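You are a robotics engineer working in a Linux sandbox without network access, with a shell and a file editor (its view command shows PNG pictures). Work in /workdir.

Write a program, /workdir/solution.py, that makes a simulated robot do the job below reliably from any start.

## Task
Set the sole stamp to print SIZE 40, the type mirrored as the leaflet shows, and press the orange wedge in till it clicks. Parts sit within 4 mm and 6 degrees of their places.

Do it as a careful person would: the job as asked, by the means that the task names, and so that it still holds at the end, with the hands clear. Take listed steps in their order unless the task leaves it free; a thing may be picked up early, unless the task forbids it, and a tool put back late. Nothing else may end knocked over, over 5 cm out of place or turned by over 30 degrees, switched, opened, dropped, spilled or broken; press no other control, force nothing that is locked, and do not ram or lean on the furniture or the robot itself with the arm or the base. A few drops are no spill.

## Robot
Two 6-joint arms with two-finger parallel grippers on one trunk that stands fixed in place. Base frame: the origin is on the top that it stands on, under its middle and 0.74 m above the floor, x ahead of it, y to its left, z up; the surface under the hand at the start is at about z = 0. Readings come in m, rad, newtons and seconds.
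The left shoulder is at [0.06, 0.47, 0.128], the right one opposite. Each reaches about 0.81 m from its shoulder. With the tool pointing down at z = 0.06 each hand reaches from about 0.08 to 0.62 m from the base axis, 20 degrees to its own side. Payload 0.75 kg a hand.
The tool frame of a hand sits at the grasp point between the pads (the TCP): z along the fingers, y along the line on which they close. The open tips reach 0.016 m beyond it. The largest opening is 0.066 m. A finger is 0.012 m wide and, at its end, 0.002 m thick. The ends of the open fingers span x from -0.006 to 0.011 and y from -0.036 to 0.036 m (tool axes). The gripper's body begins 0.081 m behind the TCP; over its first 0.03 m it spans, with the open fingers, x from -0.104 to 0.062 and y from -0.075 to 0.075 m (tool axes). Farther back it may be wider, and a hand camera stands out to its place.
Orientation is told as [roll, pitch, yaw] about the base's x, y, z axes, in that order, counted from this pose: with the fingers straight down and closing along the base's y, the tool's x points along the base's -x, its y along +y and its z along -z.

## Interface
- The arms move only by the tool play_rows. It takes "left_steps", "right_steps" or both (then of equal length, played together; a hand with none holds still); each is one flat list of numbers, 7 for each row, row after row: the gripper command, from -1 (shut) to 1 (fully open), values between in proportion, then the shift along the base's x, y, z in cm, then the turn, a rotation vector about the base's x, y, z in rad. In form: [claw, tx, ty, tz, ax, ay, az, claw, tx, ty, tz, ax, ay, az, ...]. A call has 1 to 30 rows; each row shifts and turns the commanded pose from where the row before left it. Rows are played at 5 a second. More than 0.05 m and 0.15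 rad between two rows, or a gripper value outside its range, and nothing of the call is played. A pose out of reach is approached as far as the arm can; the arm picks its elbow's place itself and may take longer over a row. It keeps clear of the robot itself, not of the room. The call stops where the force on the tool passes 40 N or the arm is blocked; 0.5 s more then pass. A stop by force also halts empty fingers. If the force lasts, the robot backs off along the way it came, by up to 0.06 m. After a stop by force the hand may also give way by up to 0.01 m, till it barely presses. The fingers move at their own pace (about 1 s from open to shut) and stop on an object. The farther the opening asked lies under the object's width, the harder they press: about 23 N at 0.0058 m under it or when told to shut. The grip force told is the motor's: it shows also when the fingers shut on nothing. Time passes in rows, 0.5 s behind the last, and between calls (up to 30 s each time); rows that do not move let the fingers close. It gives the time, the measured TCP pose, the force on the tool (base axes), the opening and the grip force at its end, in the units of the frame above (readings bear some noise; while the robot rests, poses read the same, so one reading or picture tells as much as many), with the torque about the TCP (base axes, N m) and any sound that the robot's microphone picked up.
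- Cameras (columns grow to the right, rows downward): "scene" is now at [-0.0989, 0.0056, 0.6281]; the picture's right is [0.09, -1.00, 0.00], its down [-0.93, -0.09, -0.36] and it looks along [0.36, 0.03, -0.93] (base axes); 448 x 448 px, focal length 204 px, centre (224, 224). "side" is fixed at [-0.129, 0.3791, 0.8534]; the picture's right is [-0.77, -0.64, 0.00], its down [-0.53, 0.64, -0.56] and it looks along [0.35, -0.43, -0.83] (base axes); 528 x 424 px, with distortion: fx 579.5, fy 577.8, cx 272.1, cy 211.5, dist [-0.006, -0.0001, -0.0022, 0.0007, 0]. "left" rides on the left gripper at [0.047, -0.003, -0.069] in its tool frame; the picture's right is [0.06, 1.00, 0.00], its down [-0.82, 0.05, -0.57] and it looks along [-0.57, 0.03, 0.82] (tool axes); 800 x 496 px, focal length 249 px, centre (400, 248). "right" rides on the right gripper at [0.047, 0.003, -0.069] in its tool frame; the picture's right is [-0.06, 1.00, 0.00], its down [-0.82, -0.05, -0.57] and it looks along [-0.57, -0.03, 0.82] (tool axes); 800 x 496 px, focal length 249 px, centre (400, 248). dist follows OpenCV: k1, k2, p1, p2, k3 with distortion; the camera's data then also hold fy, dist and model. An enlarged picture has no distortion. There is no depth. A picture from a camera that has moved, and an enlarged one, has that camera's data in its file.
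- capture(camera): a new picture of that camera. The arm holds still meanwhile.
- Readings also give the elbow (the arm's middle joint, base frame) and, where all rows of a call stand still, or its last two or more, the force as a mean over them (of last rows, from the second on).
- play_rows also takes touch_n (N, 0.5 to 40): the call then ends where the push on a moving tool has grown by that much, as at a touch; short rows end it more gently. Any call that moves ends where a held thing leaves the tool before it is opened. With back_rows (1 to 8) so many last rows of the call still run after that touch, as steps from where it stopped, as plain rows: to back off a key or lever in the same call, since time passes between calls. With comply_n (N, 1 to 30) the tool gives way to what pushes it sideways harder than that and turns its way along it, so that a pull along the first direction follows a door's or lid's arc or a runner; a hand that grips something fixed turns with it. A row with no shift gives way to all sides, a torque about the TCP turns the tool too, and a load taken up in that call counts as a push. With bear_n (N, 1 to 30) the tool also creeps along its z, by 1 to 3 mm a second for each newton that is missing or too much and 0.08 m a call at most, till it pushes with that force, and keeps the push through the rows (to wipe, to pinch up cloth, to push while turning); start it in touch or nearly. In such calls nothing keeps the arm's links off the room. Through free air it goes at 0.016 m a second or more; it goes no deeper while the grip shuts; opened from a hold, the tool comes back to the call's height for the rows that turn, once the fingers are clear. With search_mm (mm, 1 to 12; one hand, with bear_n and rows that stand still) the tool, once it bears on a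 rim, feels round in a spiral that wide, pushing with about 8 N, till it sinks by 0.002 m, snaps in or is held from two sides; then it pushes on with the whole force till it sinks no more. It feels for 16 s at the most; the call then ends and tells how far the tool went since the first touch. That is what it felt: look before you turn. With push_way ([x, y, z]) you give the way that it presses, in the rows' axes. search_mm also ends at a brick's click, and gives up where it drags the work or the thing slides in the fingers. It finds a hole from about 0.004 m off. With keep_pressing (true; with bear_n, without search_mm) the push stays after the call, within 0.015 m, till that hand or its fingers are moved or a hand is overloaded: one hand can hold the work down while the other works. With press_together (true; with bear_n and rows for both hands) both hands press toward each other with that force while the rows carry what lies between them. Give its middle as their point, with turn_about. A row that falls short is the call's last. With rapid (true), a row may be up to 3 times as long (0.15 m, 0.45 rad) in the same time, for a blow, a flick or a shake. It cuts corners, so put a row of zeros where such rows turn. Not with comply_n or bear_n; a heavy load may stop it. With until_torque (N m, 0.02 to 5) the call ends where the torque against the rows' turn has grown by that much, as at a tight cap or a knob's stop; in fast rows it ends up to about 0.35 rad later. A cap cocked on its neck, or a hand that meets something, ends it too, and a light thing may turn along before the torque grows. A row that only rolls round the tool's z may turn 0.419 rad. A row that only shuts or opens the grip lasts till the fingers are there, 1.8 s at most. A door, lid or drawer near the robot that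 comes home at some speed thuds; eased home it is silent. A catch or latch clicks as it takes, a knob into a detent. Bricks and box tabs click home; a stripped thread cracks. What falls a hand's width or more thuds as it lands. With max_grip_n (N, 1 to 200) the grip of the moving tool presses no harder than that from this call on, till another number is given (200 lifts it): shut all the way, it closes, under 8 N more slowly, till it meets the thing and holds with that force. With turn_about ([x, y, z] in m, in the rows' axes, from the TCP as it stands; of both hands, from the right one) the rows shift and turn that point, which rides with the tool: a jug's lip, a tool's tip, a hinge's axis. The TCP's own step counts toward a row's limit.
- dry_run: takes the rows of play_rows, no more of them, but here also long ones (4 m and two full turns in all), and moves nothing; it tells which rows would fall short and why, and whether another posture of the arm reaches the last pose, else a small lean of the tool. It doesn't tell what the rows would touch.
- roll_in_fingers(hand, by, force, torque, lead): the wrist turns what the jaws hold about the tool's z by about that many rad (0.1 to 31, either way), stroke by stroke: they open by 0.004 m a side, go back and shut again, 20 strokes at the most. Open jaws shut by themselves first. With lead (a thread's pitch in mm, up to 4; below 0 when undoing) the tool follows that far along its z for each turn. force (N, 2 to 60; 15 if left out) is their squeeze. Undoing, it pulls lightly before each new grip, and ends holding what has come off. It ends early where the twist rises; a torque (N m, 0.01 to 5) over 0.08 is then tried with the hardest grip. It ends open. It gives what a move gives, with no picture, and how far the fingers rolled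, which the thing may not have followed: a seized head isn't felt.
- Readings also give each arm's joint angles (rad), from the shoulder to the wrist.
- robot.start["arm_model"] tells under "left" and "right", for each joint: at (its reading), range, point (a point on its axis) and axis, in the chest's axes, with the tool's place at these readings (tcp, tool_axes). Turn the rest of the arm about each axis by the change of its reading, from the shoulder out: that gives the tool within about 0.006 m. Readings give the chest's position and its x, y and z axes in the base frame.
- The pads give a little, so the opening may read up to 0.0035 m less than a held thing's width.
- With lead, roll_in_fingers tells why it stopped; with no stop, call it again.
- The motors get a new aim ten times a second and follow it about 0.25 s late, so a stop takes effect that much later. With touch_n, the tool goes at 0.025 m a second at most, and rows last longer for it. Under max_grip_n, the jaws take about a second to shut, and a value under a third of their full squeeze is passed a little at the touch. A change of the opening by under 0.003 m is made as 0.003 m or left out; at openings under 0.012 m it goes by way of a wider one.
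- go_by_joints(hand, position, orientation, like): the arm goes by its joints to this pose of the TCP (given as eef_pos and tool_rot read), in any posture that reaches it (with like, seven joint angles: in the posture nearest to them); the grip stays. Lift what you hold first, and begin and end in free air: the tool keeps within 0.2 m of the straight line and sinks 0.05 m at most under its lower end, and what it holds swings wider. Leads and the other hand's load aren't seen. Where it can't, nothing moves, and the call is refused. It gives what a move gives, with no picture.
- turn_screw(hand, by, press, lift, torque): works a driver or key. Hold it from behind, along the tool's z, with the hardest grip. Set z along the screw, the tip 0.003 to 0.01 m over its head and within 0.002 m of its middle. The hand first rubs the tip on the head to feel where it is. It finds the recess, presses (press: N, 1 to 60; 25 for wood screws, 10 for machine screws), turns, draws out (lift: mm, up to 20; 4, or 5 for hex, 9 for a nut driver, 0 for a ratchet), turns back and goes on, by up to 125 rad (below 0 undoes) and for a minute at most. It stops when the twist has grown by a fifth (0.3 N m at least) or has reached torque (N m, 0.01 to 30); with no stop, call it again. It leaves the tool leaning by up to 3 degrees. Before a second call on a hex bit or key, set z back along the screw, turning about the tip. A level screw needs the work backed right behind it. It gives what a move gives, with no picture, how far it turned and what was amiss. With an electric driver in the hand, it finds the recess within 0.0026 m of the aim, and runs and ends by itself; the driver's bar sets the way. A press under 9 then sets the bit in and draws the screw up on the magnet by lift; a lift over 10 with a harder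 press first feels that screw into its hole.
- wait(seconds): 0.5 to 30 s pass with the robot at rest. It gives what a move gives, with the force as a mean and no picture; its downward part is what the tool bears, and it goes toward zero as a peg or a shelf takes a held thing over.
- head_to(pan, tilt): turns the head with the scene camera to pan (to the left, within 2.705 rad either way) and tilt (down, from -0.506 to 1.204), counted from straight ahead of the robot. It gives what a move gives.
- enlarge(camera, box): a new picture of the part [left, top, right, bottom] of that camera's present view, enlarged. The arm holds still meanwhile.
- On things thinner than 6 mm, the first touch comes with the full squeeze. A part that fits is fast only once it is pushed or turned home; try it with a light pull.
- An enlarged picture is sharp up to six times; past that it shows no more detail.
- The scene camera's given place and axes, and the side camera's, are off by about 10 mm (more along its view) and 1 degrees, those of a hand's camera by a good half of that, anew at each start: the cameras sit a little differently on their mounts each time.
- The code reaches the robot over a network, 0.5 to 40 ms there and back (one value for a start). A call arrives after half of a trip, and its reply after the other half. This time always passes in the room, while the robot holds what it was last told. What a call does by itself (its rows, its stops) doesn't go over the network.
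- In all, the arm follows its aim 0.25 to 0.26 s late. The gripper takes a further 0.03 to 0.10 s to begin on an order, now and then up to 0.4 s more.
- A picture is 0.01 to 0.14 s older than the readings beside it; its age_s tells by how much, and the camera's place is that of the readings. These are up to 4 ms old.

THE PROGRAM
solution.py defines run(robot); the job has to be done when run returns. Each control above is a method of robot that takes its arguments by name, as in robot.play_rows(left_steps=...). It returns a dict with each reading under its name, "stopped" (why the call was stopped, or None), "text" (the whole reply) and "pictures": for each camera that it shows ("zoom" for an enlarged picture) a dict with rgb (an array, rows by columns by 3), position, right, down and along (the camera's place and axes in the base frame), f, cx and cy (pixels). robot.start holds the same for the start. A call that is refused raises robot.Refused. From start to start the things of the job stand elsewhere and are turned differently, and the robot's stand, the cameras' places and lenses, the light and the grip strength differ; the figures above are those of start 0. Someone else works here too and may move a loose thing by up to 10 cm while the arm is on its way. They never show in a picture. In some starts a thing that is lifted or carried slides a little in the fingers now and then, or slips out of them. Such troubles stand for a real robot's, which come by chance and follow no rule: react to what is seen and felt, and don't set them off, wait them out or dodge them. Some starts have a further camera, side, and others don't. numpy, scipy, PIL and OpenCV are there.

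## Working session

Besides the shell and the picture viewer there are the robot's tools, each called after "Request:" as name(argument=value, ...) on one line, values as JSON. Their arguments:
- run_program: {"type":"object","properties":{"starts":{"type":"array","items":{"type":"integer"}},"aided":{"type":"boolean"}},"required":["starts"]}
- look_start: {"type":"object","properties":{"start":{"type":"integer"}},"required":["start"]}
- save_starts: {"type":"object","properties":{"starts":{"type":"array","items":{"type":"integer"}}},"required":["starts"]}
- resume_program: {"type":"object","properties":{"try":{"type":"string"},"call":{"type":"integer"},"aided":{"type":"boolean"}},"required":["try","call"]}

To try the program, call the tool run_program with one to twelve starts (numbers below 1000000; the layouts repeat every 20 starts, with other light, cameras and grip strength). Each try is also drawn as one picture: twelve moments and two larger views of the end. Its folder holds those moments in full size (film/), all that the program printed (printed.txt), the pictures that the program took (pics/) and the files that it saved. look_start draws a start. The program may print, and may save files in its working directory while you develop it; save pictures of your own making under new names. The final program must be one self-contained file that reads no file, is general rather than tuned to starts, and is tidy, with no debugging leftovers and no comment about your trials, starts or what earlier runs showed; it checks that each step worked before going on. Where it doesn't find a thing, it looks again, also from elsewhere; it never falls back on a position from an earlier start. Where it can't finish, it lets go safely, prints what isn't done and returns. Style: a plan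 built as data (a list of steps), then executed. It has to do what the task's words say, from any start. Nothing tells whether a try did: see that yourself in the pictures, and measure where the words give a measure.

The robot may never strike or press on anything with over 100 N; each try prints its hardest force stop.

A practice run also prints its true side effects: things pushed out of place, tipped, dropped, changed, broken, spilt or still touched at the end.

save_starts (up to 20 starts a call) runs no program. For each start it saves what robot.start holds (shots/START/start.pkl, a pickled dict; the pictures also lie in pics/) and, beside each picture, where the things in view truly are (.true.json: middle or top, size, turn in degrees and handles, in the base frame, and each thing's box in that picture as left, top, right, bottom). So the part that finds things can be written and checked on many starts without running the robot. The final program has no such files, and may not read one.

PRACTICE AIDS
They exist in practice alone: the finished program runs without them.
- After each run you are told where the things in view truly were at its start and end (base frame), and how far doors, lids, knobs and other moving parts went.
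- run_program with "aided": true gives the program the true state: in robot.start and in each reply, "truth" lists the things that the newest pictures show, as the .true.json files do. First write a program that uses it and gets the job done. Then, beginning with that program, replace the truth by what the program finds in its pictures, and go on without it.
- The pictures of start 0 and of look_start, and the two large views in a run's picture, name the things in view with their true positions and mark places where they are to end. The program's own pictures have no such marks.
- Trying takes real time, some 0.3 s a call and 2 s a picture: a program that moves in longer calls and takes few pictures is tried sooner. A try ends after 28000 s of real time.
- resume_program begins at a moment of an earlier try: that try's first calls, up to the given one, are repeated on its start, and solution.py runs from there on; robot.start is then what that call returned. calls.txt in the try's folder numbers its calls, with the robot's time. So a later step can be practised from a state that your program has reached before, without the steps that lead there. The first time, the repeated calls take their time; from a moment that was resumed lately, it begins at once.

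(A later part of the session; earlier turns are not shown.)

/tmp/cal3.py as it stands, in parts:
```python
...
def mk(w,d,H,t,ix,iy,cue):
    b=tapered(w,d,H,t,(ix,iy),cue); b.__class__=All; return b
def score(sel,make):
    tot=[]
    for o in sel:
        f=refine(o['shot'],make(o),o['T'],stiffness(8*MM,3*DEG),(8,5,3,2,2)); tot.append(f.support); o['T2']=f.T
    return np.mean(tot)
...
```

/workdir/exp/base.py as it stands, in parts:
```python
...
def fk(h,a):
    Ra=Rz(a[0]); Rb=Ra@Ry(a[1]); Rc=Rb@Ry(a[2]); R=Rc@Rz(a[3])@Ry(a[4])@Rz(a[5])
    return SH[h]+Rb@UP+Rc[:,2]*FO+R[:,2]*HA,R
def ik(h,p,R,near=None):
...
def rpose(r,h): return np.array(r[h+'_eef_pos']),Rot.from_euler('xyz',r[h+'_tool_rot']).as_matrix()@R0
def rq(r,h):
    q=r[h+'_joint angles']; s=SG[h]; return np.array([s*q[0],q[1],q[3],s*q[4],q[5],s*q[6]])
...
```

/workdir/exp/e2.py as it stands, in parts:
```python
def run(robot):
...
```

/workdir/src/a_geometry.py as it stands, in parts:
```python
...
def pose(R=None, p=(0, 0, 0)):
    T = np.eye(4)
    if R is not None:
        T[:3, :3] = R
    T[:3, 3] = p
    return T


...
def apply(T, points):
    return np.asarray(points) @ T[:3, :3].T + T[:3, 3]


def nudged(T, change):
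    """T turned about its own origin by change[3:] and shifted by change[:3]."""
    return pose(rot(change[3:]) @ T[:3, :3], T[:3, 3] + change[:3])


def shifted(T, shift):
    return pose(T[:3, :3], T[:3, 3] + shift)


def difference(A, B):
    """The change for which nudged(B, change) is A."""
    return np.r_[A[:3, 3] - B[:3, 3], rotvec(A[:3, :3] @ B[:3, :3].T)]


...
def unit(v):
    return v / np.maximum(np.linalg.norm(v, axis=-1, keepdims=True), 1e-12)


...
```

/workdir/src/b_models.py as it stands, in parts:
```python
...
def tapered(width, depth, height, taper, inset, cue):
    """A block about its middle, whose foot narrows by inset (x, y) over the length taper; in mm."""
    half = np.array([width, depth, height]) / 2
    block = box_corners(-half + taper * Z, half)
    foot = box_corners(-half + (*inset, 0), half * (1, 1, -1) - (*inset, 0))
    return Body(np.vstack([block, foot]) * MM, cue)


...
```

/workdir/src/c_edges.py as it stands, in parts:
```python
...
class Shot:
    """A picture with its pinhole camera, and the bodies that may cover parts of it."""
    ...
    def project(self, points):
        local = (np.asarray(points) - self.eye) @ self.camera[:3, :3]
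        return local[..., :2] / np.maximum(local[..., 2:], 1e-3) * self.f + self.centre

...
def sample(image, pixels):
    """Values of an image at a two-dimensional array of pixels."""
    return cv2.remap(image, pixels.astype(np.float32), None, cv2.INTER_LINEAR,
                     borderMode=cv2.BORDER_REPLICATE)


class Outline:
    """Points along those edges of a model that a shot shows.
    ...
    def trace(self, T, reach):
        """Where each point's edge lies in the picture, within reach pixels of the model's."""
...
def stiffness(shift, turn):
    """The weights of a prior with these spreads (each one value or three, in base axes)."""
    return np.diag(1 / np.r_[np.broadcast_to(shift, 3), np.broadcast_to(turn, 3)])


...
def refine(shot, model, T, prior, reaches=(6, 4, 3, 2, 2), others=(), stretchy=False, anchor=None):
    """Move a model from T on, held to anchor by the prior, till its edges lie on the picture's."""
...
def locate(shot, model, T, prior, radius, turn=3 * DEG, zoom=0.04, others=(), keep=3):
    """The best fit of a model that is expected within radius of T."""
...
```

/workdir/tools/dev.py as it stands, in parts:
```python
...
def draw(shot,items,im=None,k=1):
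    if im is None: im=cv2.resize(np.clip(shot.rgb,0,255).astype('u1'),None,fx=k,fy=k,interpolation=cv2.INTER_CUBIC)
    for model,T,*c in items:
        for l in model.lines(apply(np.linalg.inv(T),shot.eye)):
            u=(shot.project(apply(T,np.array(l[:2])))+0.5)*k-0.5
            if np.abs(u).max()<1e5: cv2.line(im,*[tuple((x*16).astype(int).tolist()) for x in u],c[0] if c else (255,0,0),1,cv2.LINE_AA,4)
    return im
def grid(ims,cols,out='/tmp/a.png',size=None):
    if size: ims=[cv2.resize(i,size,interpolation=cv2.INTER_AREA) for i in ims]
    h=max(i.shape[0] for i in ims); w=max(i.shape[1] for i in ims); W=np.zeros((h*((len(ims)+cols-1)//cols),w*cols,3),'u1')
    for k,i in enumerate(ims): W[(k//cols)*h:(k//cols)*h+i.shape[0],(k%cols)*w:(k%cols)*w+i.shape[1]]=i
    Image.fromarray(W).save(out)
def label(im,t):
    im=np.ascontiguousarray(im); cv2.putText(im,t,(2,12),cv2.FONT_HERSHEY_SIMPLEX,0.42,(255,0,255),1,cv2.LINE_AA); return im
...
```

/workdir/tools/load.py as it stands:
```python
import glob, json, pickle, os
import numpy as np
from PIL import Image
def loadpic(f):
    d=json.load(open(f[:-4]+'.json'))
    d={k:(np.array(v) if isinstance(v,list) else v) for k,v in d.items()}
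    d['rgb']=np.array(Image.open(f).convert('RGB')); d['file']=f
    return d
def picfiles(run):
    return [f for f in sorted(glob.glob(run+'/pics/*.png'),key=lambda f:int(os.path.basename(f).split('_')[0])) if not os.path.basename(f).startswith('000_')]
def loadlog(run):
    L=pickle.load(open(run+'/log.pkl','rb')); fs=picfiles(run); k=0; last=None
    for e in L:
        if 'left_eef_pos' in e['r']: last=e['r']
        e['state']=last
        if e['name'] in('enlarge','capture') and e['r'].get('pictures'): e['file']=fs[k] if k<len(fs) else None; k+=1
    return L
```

```bash
cd /workdir; python3 - <<'E'
src=open('/tmp/cal3.py').read().split('sel=[o for o in O')[0]
exec(src)
sel=[o for o in O if o['t']['tilt']>5 and 'wedge' not in o['name']]
for o in sel: o['shot']=Shot(loadpic(o['file']))
# best orientation with a better first guess
for o in sel:
    t=o['t']; hgt=(t['foot_top_z'][1]-t['foot_top_z'][0])*1000; m=mk(o['w'],22,24.5,2.5,1.2,1.2,BRASS); best=None
    for k in range(4):
        Y_=rot(Z*(t['yaw']*DEG+k*np.pi/2)); R=Y_@rot(X*np.pi/2) if abs(hgt-22)<0.6 else Y_@rot(Y*np.pi/2)
        f=locate(o['shot'],m,pose(R,t['centre']),stiffness(8*MM,3*DEG),24*MM,turn=5*DEG,zoom=0.08)
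        if best is None or f.support>best.support: best=f
    o['T']=best.T; o['sup']=best.support
print([round(o['sup'],2) for o in sel])
sel=[o for o in sel if o['sup']>0.55]
for H in (24.2,24.4,24.6,24.8,25.0):
    print(H,[(t,i,round(score(sel,lambda o:mk(o['w'],22,H,t,i,i,BRASS)),3)) for t in (2,2.5,3) for i in (1,1.2,1.5)])
pickle.dump([{k:v for k,v in o.items() if k!='shot'} for o in O],open('/tmp/pf.pkl','wb'))
E
```

```text
[0.59, 0.55, 0.44, 0.45, 0.58, 0.69, 0.64, 0.46, 0.56, 0.42, 0.41, 0.49, 0.6, 0.64, 0.57, 0.59, 0.55, 0.52, 0.68, 0.58]
24.2 [(2, 1, np.float64(0.618)), (2, 1.2, np.float64(0.629)), (2, 1.5, np.float64(0.635)), (2.5, 1, np.float64(0.614)), (2.5, 1.2, np.float64(0.614)), (2.5, 1.5, np.float64(0.6)), (3, 1, np.float64(0.608)), (3, 1.2, np.float64(0.613)), (3, 1.5, np.float64(0.613))]
24.4 [(2, 1, np.float64(0.621)), (2, 1.2, np.float64(0.624)), (2, 1.5, np.float64(0.638)), (2.5, 1, np.float64(0.61)), (2.5, 1.2, np.float64(0.614)), (2.5, 1.5, np.float64(0.612)), (3, 1, np.float64(0.607)), (3, 1.2, np.float64(0.604)), (3, 1.5, np.float64(0.619))]
24.6 [(2, 1, np.float64(0.627)), (2, 1.2, np.float64(0.618)), (2, 1.5, np.float64(0.634)), (2.5, 1, np.float64(0.601)), (2.5, 1.2, np.float64(0.617)), (2.5, 1.5, np.float64(0.608)), (3, 1, np.float64(0.607)), (3, 1.2, np.float64(0.603)), (3, 1.5, np.float64(0.608))]
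24.8 [(2, 1, np.float64(0.639)), (2, 1.2, np.float64(0.637)), (2, 1.5, np.float64(0.639)), (2.5, 1, np.float64(0.604)), (2.5, 1.2, np.float64(0.613)), (2.5, 1.5, np.float64(0.595)), (3, 1, np.float64(0.597)), (3, 1.2, np.float64(0.611)), (3, 1.5, np.float64(0.616))]
25.0 [(2, 1, np.float64(0.633)), (2, 1.2, np.float64(0.626)), (2, 1.5, np.float64(0.655)), (2.5, 1, np.float64(0.617)), (2.5, 1.2, np.float64(0.608)), (2.5, 1.5, np.float64(0.611)), (3, 1, np.float64(0.597)), (3, 1.2, np.float64(0.616)), (3, 1.5, np.float64(0.618))]
```

```bash
cd /workdir; python3 - <<'E'
src=open('/tmp/cal3.py').read().split('sel=[o for o in O')[0]
exec(src)
sel=[o for o in O if o['t']['tilt']>5 and 'wedge' not in o['name']]
ims=[]
for k in (0,3,5,6,10,12):
    o=sel[k]; sh=Shot(loadpic(o['file'])); m=mk(o['w'],22,24.5,2.0,1.5,1.5,BRASS)
    f=refine(sh,m,o['T'],stiffness(8*MM,3*DEG),(8,5,3,2,2))
    sh.rgb=255*(sh.rgb/255)**0.7
    im=draw(sh,[(m,f.T)],k=2); c=(sh.project(f.T[:3,3])*2).astype(int)
    ims.append(label(cv2.copyMakeBorder(im,400,400,400,400,0)[c[1]+150:c[1]+650,c[0]+150:c[0]+650],'%.2f'%f.support))
grid(ims,3)
E
```

```text
(no output)
```

View /tmp/a.png

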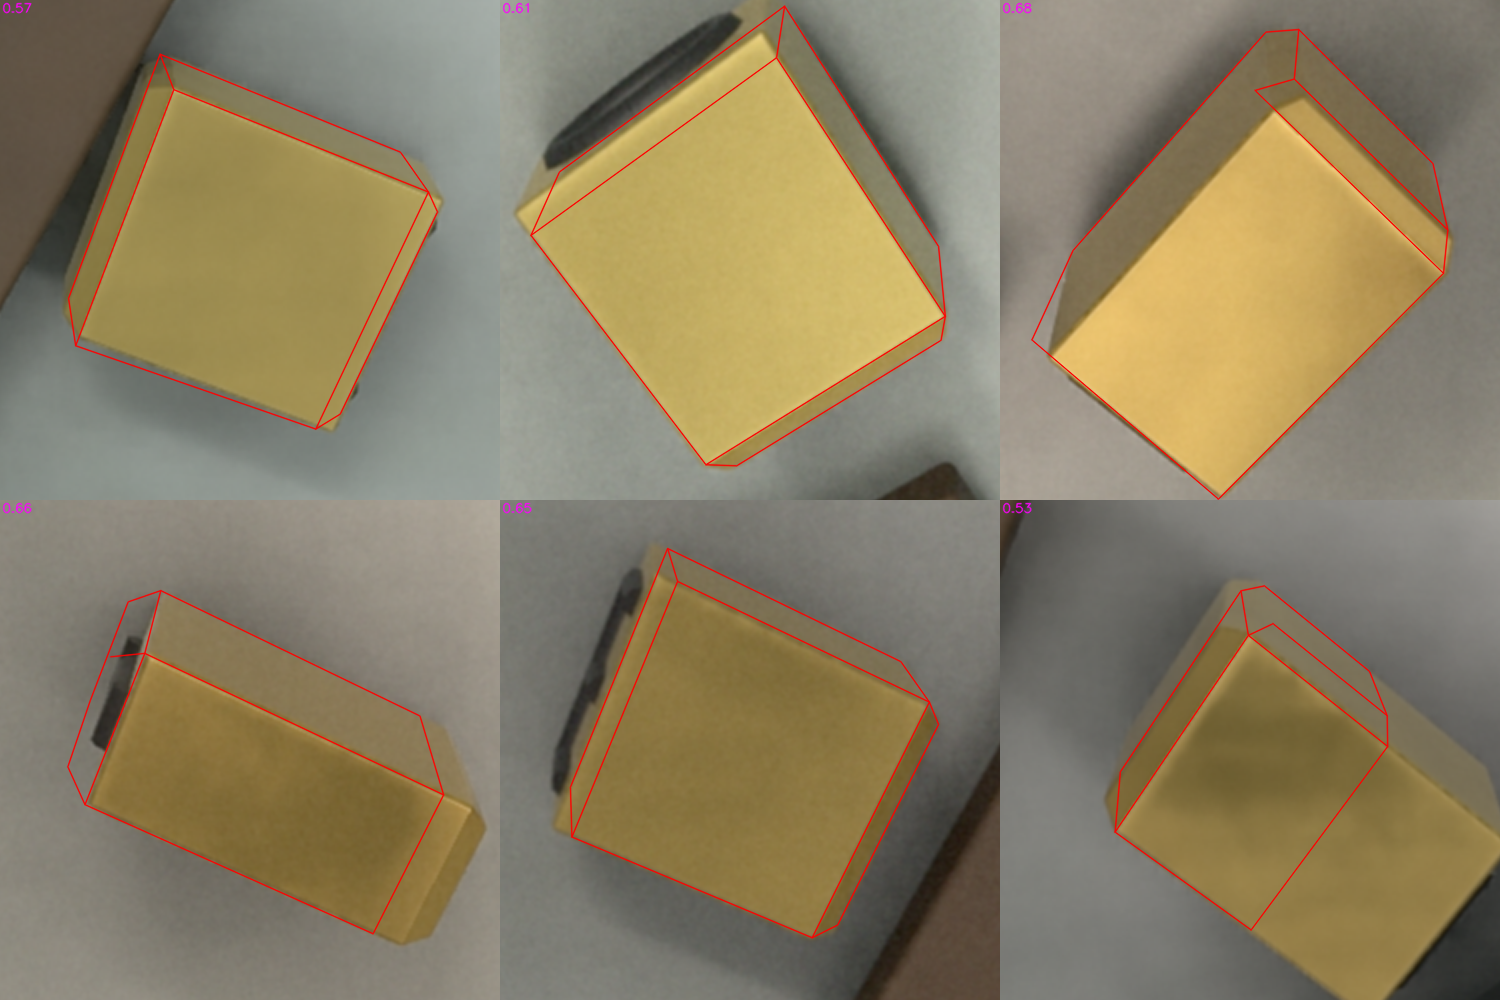

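```bash
cd /workdir; python3 - <<'E'
src=open('/tmp/cal3.py').read().split('sel=[o for o in O')[0]
exec(src)
sel=[o for o in O if o['t']['tilt']>5 and 'wedge' not in o['name']]
for o in sel: o['shot']=Shot(loadpic(o['file']))
for o in sel:
    t=o['t']; hgt=(t['foot_top_z'][1]-t['foot_top_z'][0])*1000; m=mk(o['w'],22,26,2.0,1.2,1.2,BRASS); best=None
    for k in range(4):
        Y_=rot(Z*(t['yaw']*DEG+k*np.pi/2)); R=Y_@rot(X*np.pi/2) if abs(hgt-22)<0.6 else Y_@rot(Y*np.pi/2)
        f=locate(o['shot'],m,pose(R,t['centre']),stiffness(8*MM,3*DEG),24*MM,turn=5*DEG,zoom=0.08)
        if best is None or f.support>best.support: best=f
    o['T']=best.T; o['sup']=best.support
print([round(o['sup'],2) for o in sel])
sel=[o for o in sel if o['sup']>0.6]
for H in (25.6,25.8,26,26.2):
    print(H,[(t,i,round(float(score(sel,lambda o:mk(o['w'],22,H,t,i,i,BRASS))),3)) for t in (1.5,2,2.5) for i in (1,1.25,1.5,2)])
pickle.dump([{k:v for k,v in o.items() if k!='shot'} for o in O],open('/tmp/pf.pkl','wb'))
E
```

```text
[0.8, 0.74, 0.66, 0.34, 0.78, 0.72, 0.92, 0.82, 0.81, 0.69, 0.6, 0.71, 0.73, 0.67, 0.75, 0.72, 0.54, 0.7, 0.6, 0.82]
25.6 [(1.5, 1, 0.713), (1.5, 1.25, 0.702), (1.5, 1.5, 0.701), (1.5, 2, 0.701), (2, 1, 0.7), (2, 1.25, 0.705), (2, 1.5, 0.725), (2, 2, 0.723), (2.5, 1, 0.666), (2.5, 1.25, 0.653), (2.5, 1.5, 0.661), (2.5, 2, 0.64)]
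25.8 [(1.5, 1, 0.723), (1.5, 1.25, 0.705), (1.5, 1.5, 0.702), (1.5, 2, 0.693), (2, 1, 0.716), (2, 1.25, 0.723), (2, 1.5, 0.74), (2, 2, 0.727), (2.5, 1, 0.66), (2.5, 1.25, 0.672), (2.5, 1.5, 0.663), (2.5, 2, 0.655)]
26 [(1.5, 1, 0.738), (1.5, 1.25, 0.721), (1.5, 1.5, 0.714), (1.5, 2, 0.704), (2, 1, 0.733), (2, 1.25, 0.747), (2, 1.5, 0.747), (2, 2, 0.732), (2.5, 1, 0.667), (2.5, 1.25, 0.679), (2.5, 1.5, 0.674), (2.5, 2, 0.65)]
26.2 [(1.5, 1, 0.724), (1.5, 1.25, 0.705), (1.5, 1.5, 0.709), (1.5, 2, 0.699), (2, 1, 0.766), (2, 1.25, 0.77), (2, 1.5, 0.761), (2, 2, 0.734), (2.5, 1, 0.683), (2.5, 1.25, 0.676), (2.5, 1.5, 0.68), (2.5, 2, 0.669)]
```

```bash
cd /workdir; python3 - <<'E'
src=open('/tmp/cal3.py').read().split('sel=[o for o in O')[0]
exec(src)
sel=[o for o in O if o['t']['tilt']>5 and 'wedge' not in o['name']]
ims=[]
for k in (0,2,5,6,10,12,13,16):
    o=sel[k]; sh=Shot(loadpic(o['file'])); m=mk(o['w'],22,26,2.0,1.5,1.5,BRASS)
    f=refine(sh,m,o['T'],stiffness(8*MM,3*DEG),(8,5,3,2,2))
    sh.rgb=255*(sh.rgb/255)**0.7
    im=draw(sh,[(m,f.T)],k=1.6); c=(sh.project(f.T[:3,3])*1.6).astype(int)
    ims.append(label(cv2.copyMakeBorder(im,400,400,400,400,0)[c[1]+200:c[1]+600,c[0]+200:c[0]+600],'%.2f'%f.support))
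grid(ims,4)
E
```

```text
(no output)
```

View /tmp/a.png

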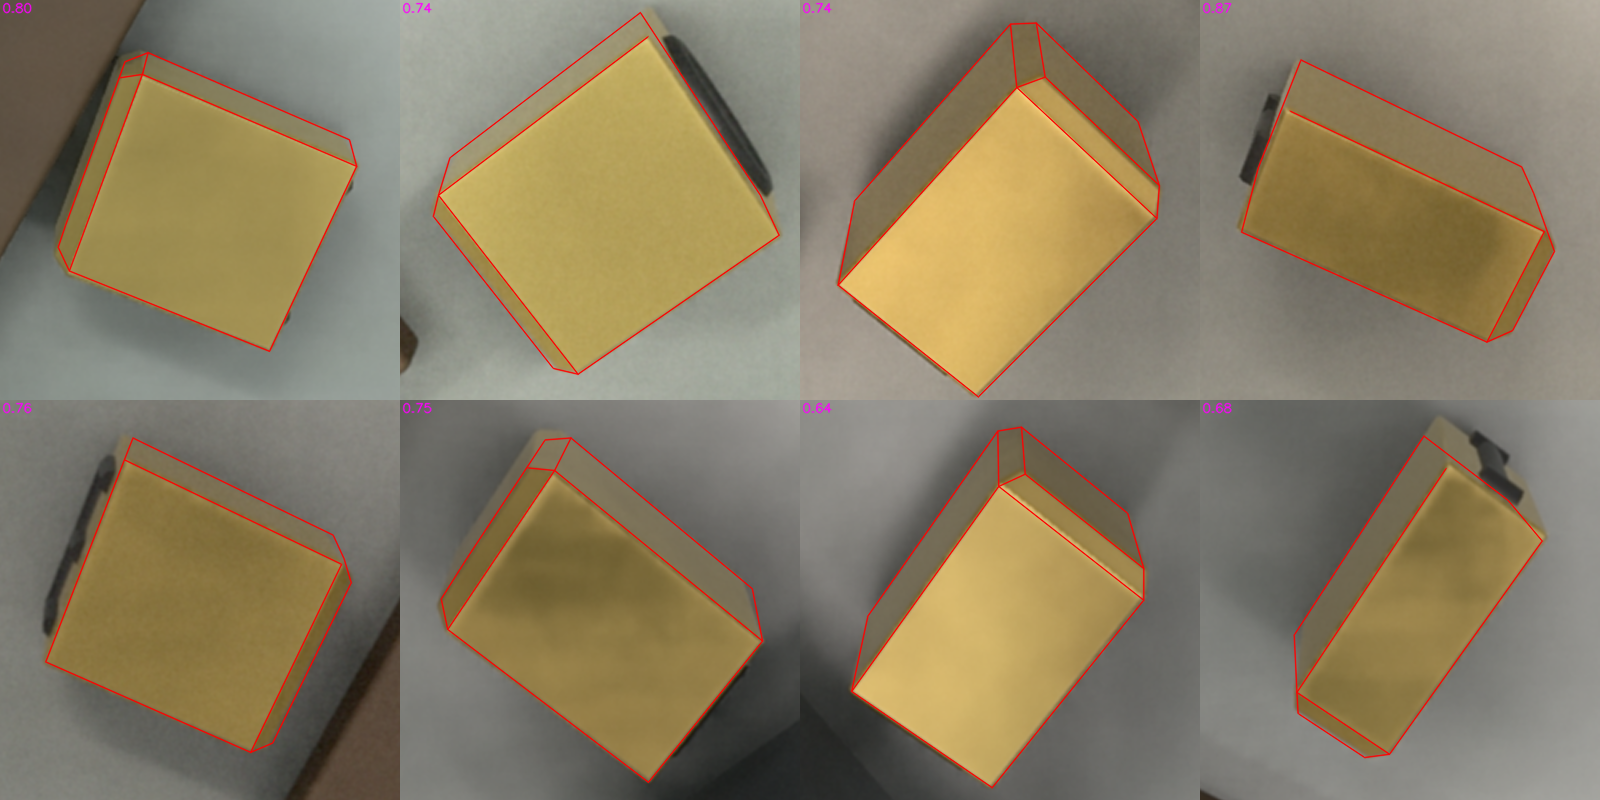

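```bash
cd /workdir; python3 - <<'E'
src=open('/tmp/cal3.py').read().split('sel=[o for o in O')[0]
exec(src)
acc={}
for o in O:
    if o['t']['tilt']>5 or 'spacer' in o['name'] or o['sup']<0.85: continue
    sh=Shot(loadpic(o['file'])); m=tapered(o['w'],22,26,2,(1.4,1.4),BRASS)
    f=refine(sh,m,shifted(o['T'],-0.00075*Z),stiffness(8*MM,3*DEG),(8,5,3,2,2))
    u,v=np.meshgrid(np.arange(-11,11,0.0625)+0.03125,-np.arange(-12,12,0.0625)-0.03125)
    P=np.stack([u,v,u*0+13+0.7],-1)*MM
    im=sample(sh.rgb,sh.project(apply(f.T,P))); g=im[...,0]/np.percentile(im[40:-40,120:-120,0],85)
    acc.setdefault(o['name'],[]).append(g)
ims=[]; G={}
for n,l in acc.items():
    g=np.median(l,axis=0); G[n]=g; im=np.repeat(np.clip(g*220,0,255).astype('u1')[...,None],3,2)
    for k in range(-10,11,2):
        im[:,int((k+11)*16)]=im[:,int((k+11)*16)]*0.6+np.array([0,60,100])*(1+(k==0)*0.5); im[int((k+12)*16)]=im[int((k+12)*16)]*0.6+np.array([0,60,100])*(1+(k==0)*0.5)
    ims.append(label(im,'%s %d'%(n,len(l))))
    print(n,'asym %.3f'%np.abs(np.clip(g,0.3,0.6)-np.clip(g[::-1,::-1],0.3,0.6))[30:-30,60:-60].mean())
pickle.dump(G,open('/tmp/G.pkl','wb'))
grid(ims,5)
E
```

```text
letter z type asym 0.015
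letter s type asym 0.014
letter e type asym 0.092
letter r type asym 0.148
letter l type asym 0.129
figure four type asym 0.103
figure seven type asym 0.123
figure three type asym 0.092
figure nought type asym 0.012
letter i type asym 0.026
```

View /tmp/a.png

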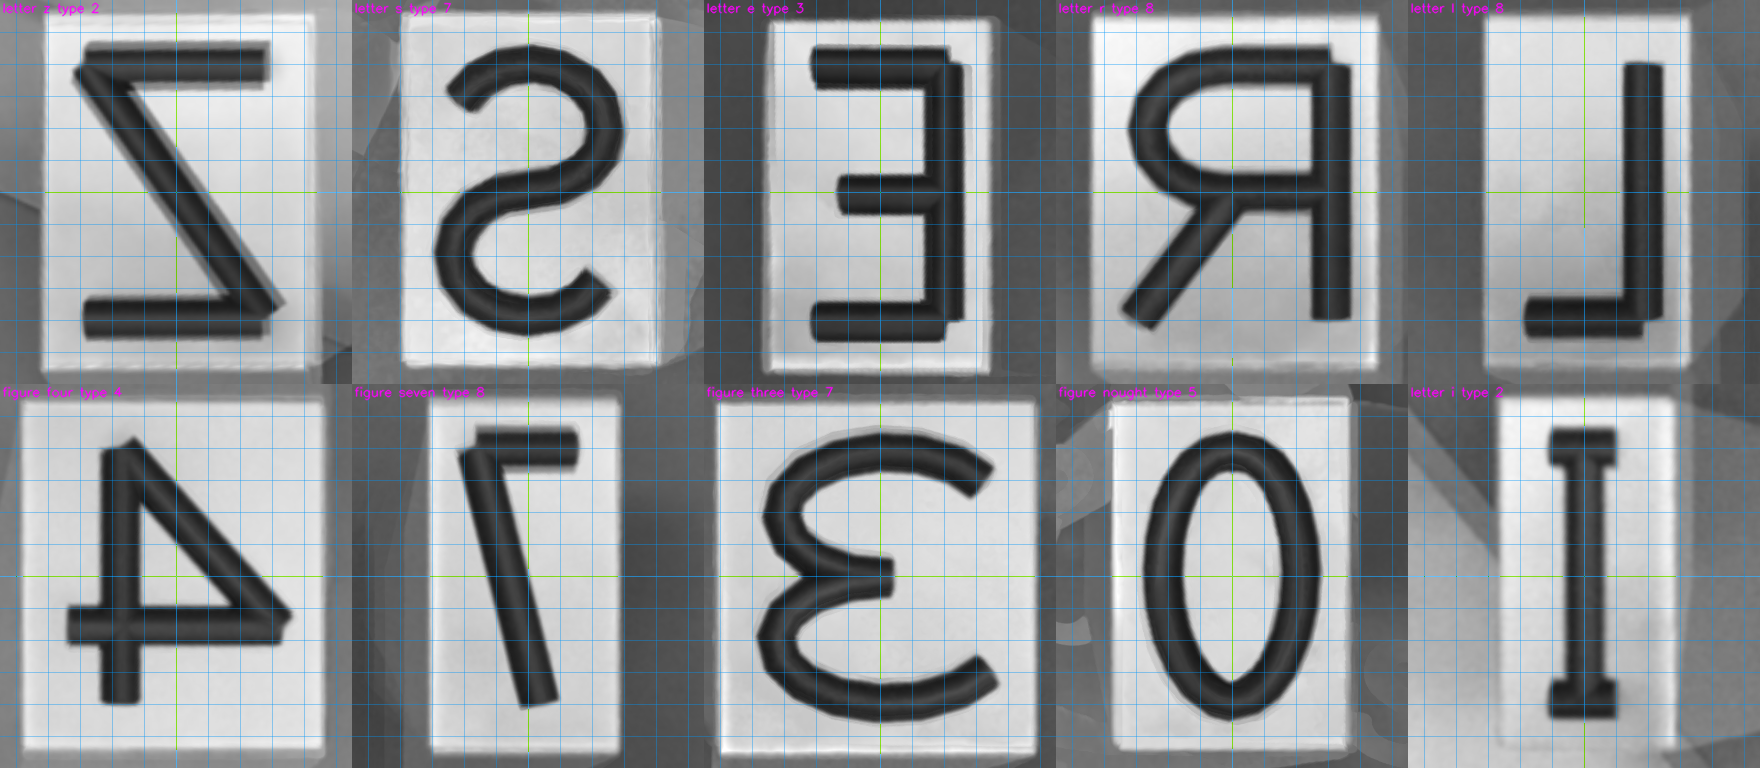

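```bash
cd /workdir
python3 - <<'E'
exec(open('/workdir/tools/dev.py').read())
ims=[]
for run in('runs/005_start0','runs/005_start5'):
    L=loadlog(run); F=[e for e in L if e['tag']=='finger']
    for k in ((1,2,5+2) if run[-1]=='0' else (0,2,5+2)):
        e=F[k]; im=loadpic(e['file'])['rgb']; im=np.clip(255*(im/255.)**0.55,0,255).astype('u1')
        ims.append(label(im,'%s %s'%(e['kw']['camera'],e['state'][e['kw']['camera']+'_finger_gap'])))
grid(ims,2)
E
```

```text
(no output)
```

View /tmp/a.png

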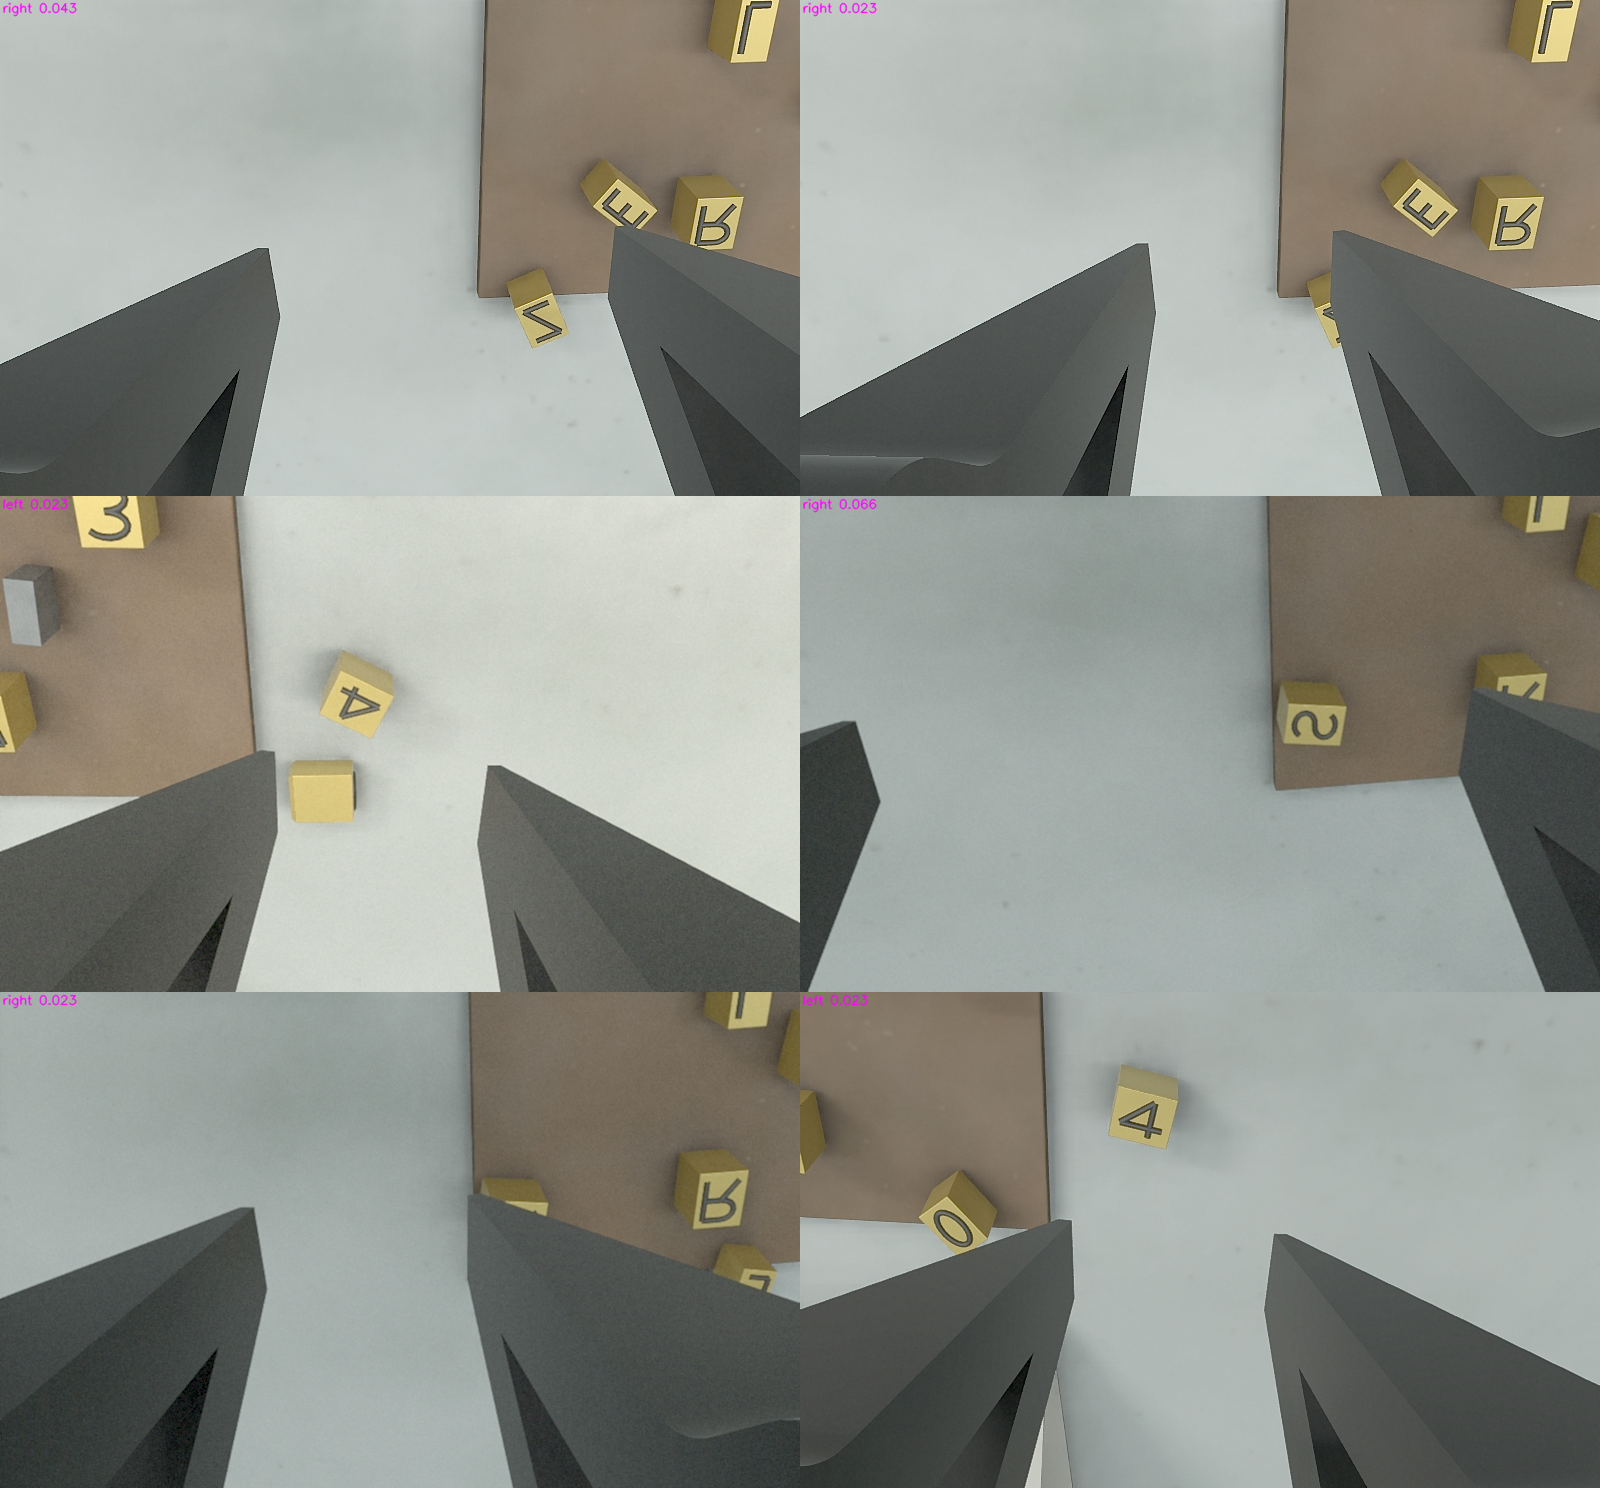

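```bash
cd /workdir; cat > /tmp/fing.py <<'E'
exec(open('/workdir/tools/dev.py').read())
exec(open('/workdir/exp/base.py').read())
def T_(pr): return pose(pr[1],pr[0])
def flines(p,gap):
    xa,za,xb,zb,far,th,ox,oy,dg=p; out=[]
    for s in(1,-1):
        y=gap*500+dg
        A=np.array([xa,s*y,za]);B=np.array([xb,s*y,zb]);C=B+[-far*30,0,-30];D=A+[0,s*th,0];E=D+np.array([ox,s*oy,-1])*22
        out+=[(A*MM,B*MM,np.array([0,-s*1.,1]),DARK),(B*MM,C*MM,np.array([-1.,-s*0.3,0]),DARK),(D*MM,E*MM,np.array([1.,s,1]),DARK)]
    return out
class FM:
    def __init__(s,p,gap): s.l=flines(p,gap)
    def lines(s,eye): return s.l
p0=np.array([7,16,-3,16,0.3,1.3,0.35,0.4,0])
cams=[]
for run in ('runs/005_start0','runs/005_start5'):
  H=pickle.load(open(run+'/hfit.pkl','rb')); L=loadlog(run); byn={e['n']:e for e in L}
  for hand in('right','left'):
    D=[]
    for h in H:
        e=byn[h['n']]
        if h['tag']!='holder' or e['kw']['camera']!=hand: continue
        st=e['state']; D.append((ik(hand,*rpose(st,hand),rq(st,hand)),inv(T_(rpose(st,hand)))@h['read'],inv(h['C'])@h['Th'],h['Th']))
    M0=nudged(D[0][1],np.mean([difference(d[1],D[0][1]) for d in D],axis=0))
    F=[e for e in L if e['tag']=='finger' and e['kw']['camera']==hand][:3]
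    cams.append(dict(hand=hand,D=D,M0=M0,F=[(loadpic(e['file']),g) for e,g in zip(F,(0.066,0.0429,0.0231))]))
    print(hand,M0[:3].ravel().round(4).tolist())
def armres(c,x):
    out=[difference(T_(fk(c['hand'],q+x[:6]))@nudged(c['M0'],x[6:12])@rel,Th)/[4e-4,4e-4,5e-4,0.012,0.012,0.004] for q,M,rel,Th in c['D']]
    return np.r_[np.ravel(out),x[:6]/0.03,x[6:9]/0.006,x[9:12]/0.012]
for c in cams: c['x']=least_squares(lambda x:armres(c,x),np.zeros(12),loss='soft_l1').x
p=p0.copy()
for c in cams: c['Tf']=np.eye(4)
for rnd,reach in enumerate((30,16,8,4,3)):
    obs=[]
    for i,c in enumerate(cams):
        for pic,g in c['F']:
            sh=Shot(pic,nudged(c['M0'],c['x'][6:12])); m=FM(p,g)
            T=np.eye(4)
            if rnd==0: T=locate(sh,m,T,stiffness(4*MM,1*DEG),8*MM).T
            ol=Outline(sh,m,T); tg,nm,sg=ol.trace(T,reach); k=sg>0.6
            obs.append((i,sh,g,ol.line[k],tg[k]))
    def res(v):
        p=v[:9]; out=[armres(c,v[9+12*i:21+12*i]) for i,c in enumerate(cams)]
        for i,sh,g,line,tg in obs:
            sh.camera=nudged(cams[i]['M0'],v[15+12*i:21+12*i]); ends=sh.project(np.array([l[:2] for l in flines(p,g)]))
            a=ends[line,0]; w=unit(ends[line,1]-a); out.append(((tg-a)[:,0]*w[:,1]-(tg-a)[:,1]*w[:,0])/2.5)
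        out.append([(p[1]-16)/0.5,(p[3]-16)/1])
        return np.concatenate(out)
    s=least_squares(res,np.r_[p,np.concatenate([c['x'] for c in cams])],loss='soft_l1',f_scale=0.5,x_scale='jac',max_nfev=25)
    p=s.x[:9]
    for i,c in enumerate(cams): c['x']=s.x[9+12*i:21+12*i]
    print(rnd,p,s.cost,np.median(np.abs(s.fun[-1500:]))*2.5)
for c in cams: print(c['x']*1000, np.std(armres(c,c['x'])))
ims=[]
for c in cams:
    pic,g=c['F'][1]; sh=Shot(pic,nudged(c['M0'],c['x'][6:12])); sh.rgb=255*(sh.rgb/255)**0.55; ims.append(draw(sh,[(FM(p,g),np.eye(4))]))
grid(ims,2)
E
time python3 /tmp/fing.py
```

```text
right [-0.0609, -0.8167, -0.5738, 0.047, 0.9981, -0.0498, -0.0349, 0.0028, -0.0001, -0.5749, 0.8182, -0.0687]
left [0.0591, -0.8166, -0.5742, 0.0471, 0.9983, 0.0486, 0.0337, -0.003, 0.0004, -0.5752, 0.818, -0.0682]
right [-0.0593, -0.8167, -0.5741, 0.0469, 0.9982, -0.0484, -0.0343, 0.0029, 0.0002, -0.5751, 0.8181, -0.0688]
left [0.06, -0.8167, -0.574, 0.0468, 0.9982, 0.049, 0.0345, -0.0029, -0.0001, -0.575, 0.8181, -0.0682]
0 [ 8.47 18.11 -2.36 17.82  0.14 -0.27  0.21  0.43  0.61] 662.1223203722332 0.6846165385145615
1 [ 8.43 17.97 -2.44 18.04  0.12 -0.13  0.22  0.42  0.6 ] 571.3766575058788 0.8716289887534598
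2 [ 8.44 17.81 -2.37 17.94  0.12  0.03  0.22  0.42  0.57] 544.7813446148243 0.8315571012241809
3 [ 8.55 17.5  -2.14 17.59  0.13  0.18  0.21  0.43  0.47] 439.82208747190964 0.7161478006622284
4 [ 8.64 17.12 -1.91 17.21  0.13  0.43  0.21  0.43  0.36] 350.2754115614044 0.6395250220419346
[ -8.39   5.89   2.9   38.11  -8.15 -43.24   6.19  -4.57 -10.14   3.06  -9.34   5.48] 0.8010668107992471
[ 9.32  5.69 -5.72 16.8  37.28 48.06  1.55  3.37  3.2   9.97 -0.22 -1.55] 0.6745530223159517
[-6.46  0.93 -3.92 30.34  2.97 20.3  -2.74  3.21  1.15 -2.09 -8.67 -3.54] 0.8261388267932588
[-17.18   4.51  10.84  53.   -22.27 -19.69   1.94   2.87  -2.68  -3.64  -5.25  -7.79] 0.6006620536277033
real	0m56.782s
user	0m59.089s
sys	0m0.672s
```

View /tmp/a.png

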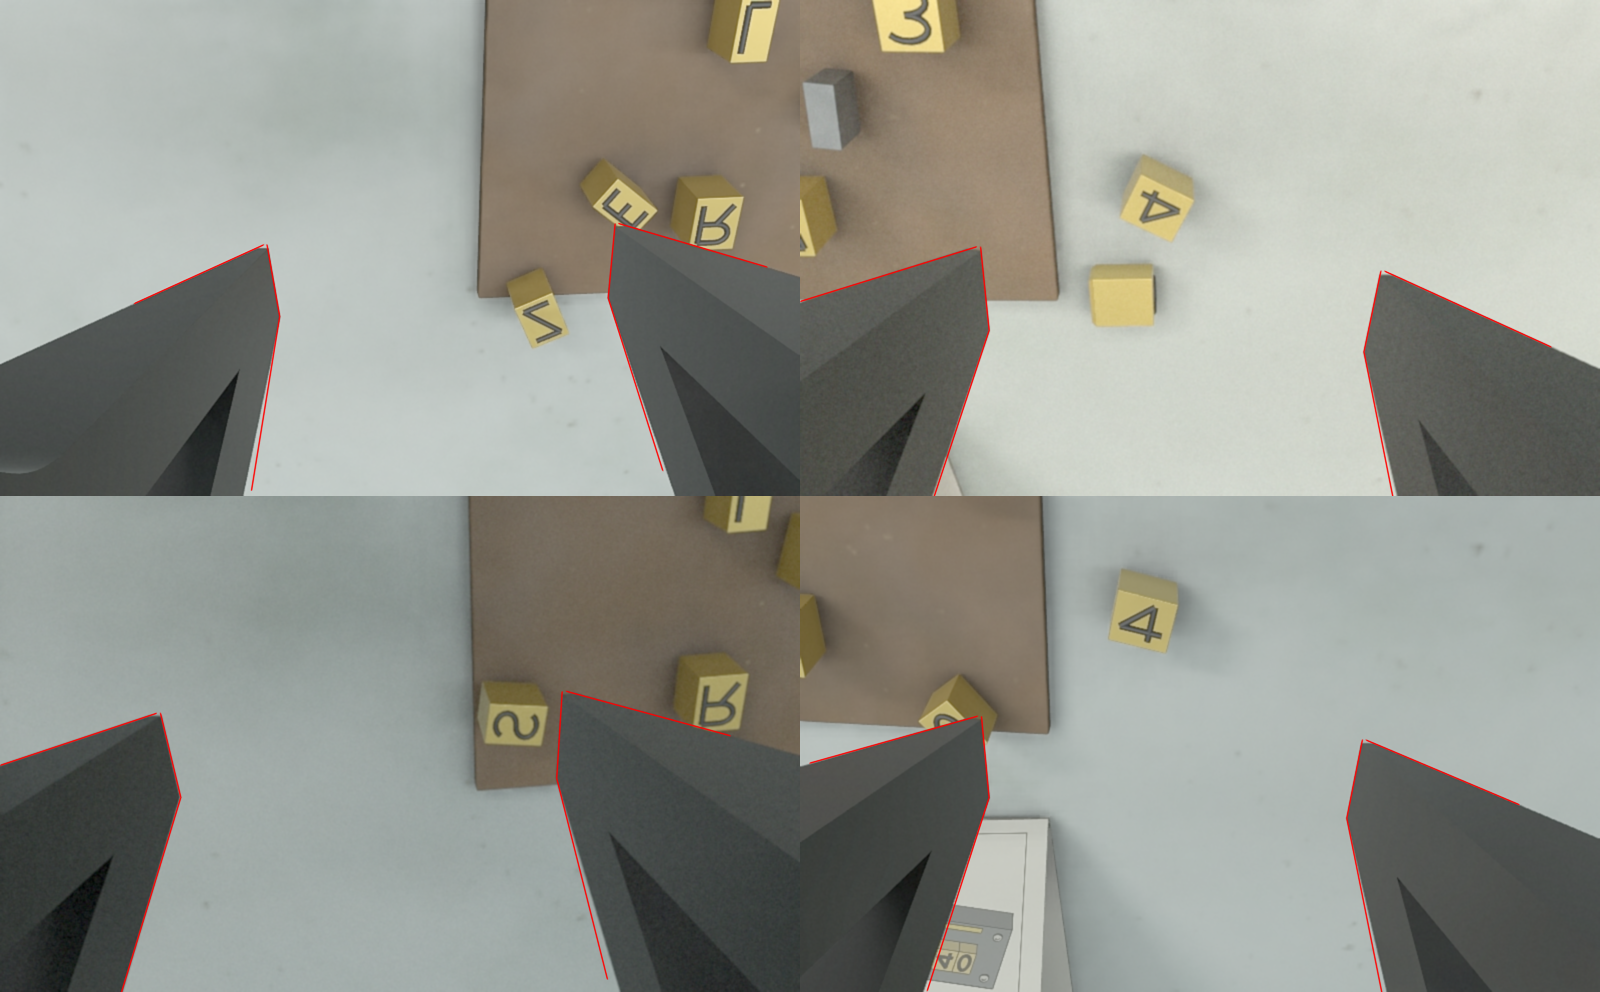

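```bash
cd /workdir; python3 - <<'E'
s=open('/tmp/fing.py').read()
s=s.replace("xa,za,xb,zb,far,th,ox,oy,dg=p","xa,za,xb,zb,far,th,ox,oy,dg,lean,dx=p")
s=s.replace("C=B+[-far*30,0,-30]","C=B+[-far*30,s*lean*30,-30]").replace("A=np.array([xa,s*y,za]);B=np.array([xb,s*y,zb])","A=np.array([xa+s*dx,s*y,za]);B=np.array([xb+s*dx,s*y,zb])")
s=s.replace("out+=[(A*MM,B*MM","out+=[(A*MM,D*MM,np.array([1.,0,1]),DARK),(A*MM,B*MM")
s=s.replace("p0=np.array([7,16,-3,16,0.3,1.3,0.35,0.4,0])","p0=np.array([8.3,16.3,-2,16.3,0.15,1.3,0.21,0.43,0,0.03,0])")
s=s.replace("v[:9]","v[:11]").replace("v[9+12*i:21+12*i]","v[11+12*i:23+12*i]").replace("v[15+12*i:21+12*i]","v[17+12*i:23+12*i]").replace("s.x[:9]","s.x[:11]").replace("s.x[9+12*i:21+12*i]","s.x[11+12*i:23+12*i]")
s=s.replace("(30,16,8,4,3)","(30,16,8,5,4,3)").replace("max_nfev=25","max_nfev=15")
s=s.replace("print(rnd,p,","print(rnd,p.round(3).tolist(),")
open('/tmp/fing.py','w').write(s)
E
time python3 /tmp/fing.py | tail -10
```

```text
0 [8.993, 15.898, -0.998, 15.87, 0.36, 1.589, 0.202, 0.445, -0.162, 0.101, 0.008] 158.44407024422696 0.33145480947958106
1 [9.013, 15.864, -0.992, 15.909, 0.361, 1.569, 0.202, 0.446, -0.157, 0.101, 0.009] 109.61483222226907 0.31666589076499274
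2 [9.012, 15.866, -0.993, 15.909, 0.361, 1.568, 0.201, 0.446, -0.156, 0.101, 0.009] 103.18262398559077 0.31028008549871083
3 [9.013, 15.863, -0.993, 15.91, 0.361, 1.569, 0.201, 0.447, -0.156, 0.101, 0.009] 96.3689374948758 0.3094797373794759
4 [9.013, 15.866, -0.994, 15.912, 0.361, 1.562, 0.201, 0.447, -0.155, 0.101, 0.009] 94.26888506229979 0.3098079907760507
5 [9.012, 15.863, -0.994, 15.91, 0.361, 1.566, 0.201, 0.448, -0.156, 0.101, 0.009] 91.48984078361431 0.3103956832028295
[ -8.44   5.39   2.39  38.32  -7.3  -43.86   6.12  -4.31  -9.73   4.7   -9.09   6.49] 0.8246382982436979
[ 9.17  5.02 -5.65 16.84 37.41 48.73  1.53  3.17  3.5   8.65 -0.09 -2.66] 0.6738792394886879
[-6.72 -0.44 -2.89 30.65  2.22 22.67 -2.9   3.02  1.55 -2.32 -7.21 -6.  ] 0.8473875924262533
[-17.3    3.96  10.59  52.86 -21.82 -19.13   1.9    2.65  -2.33  -5.33  -5.11  -8.66] 0.60094686783036
real	0m50.370s
user	0m52.658s
sys	0m0.619s
```

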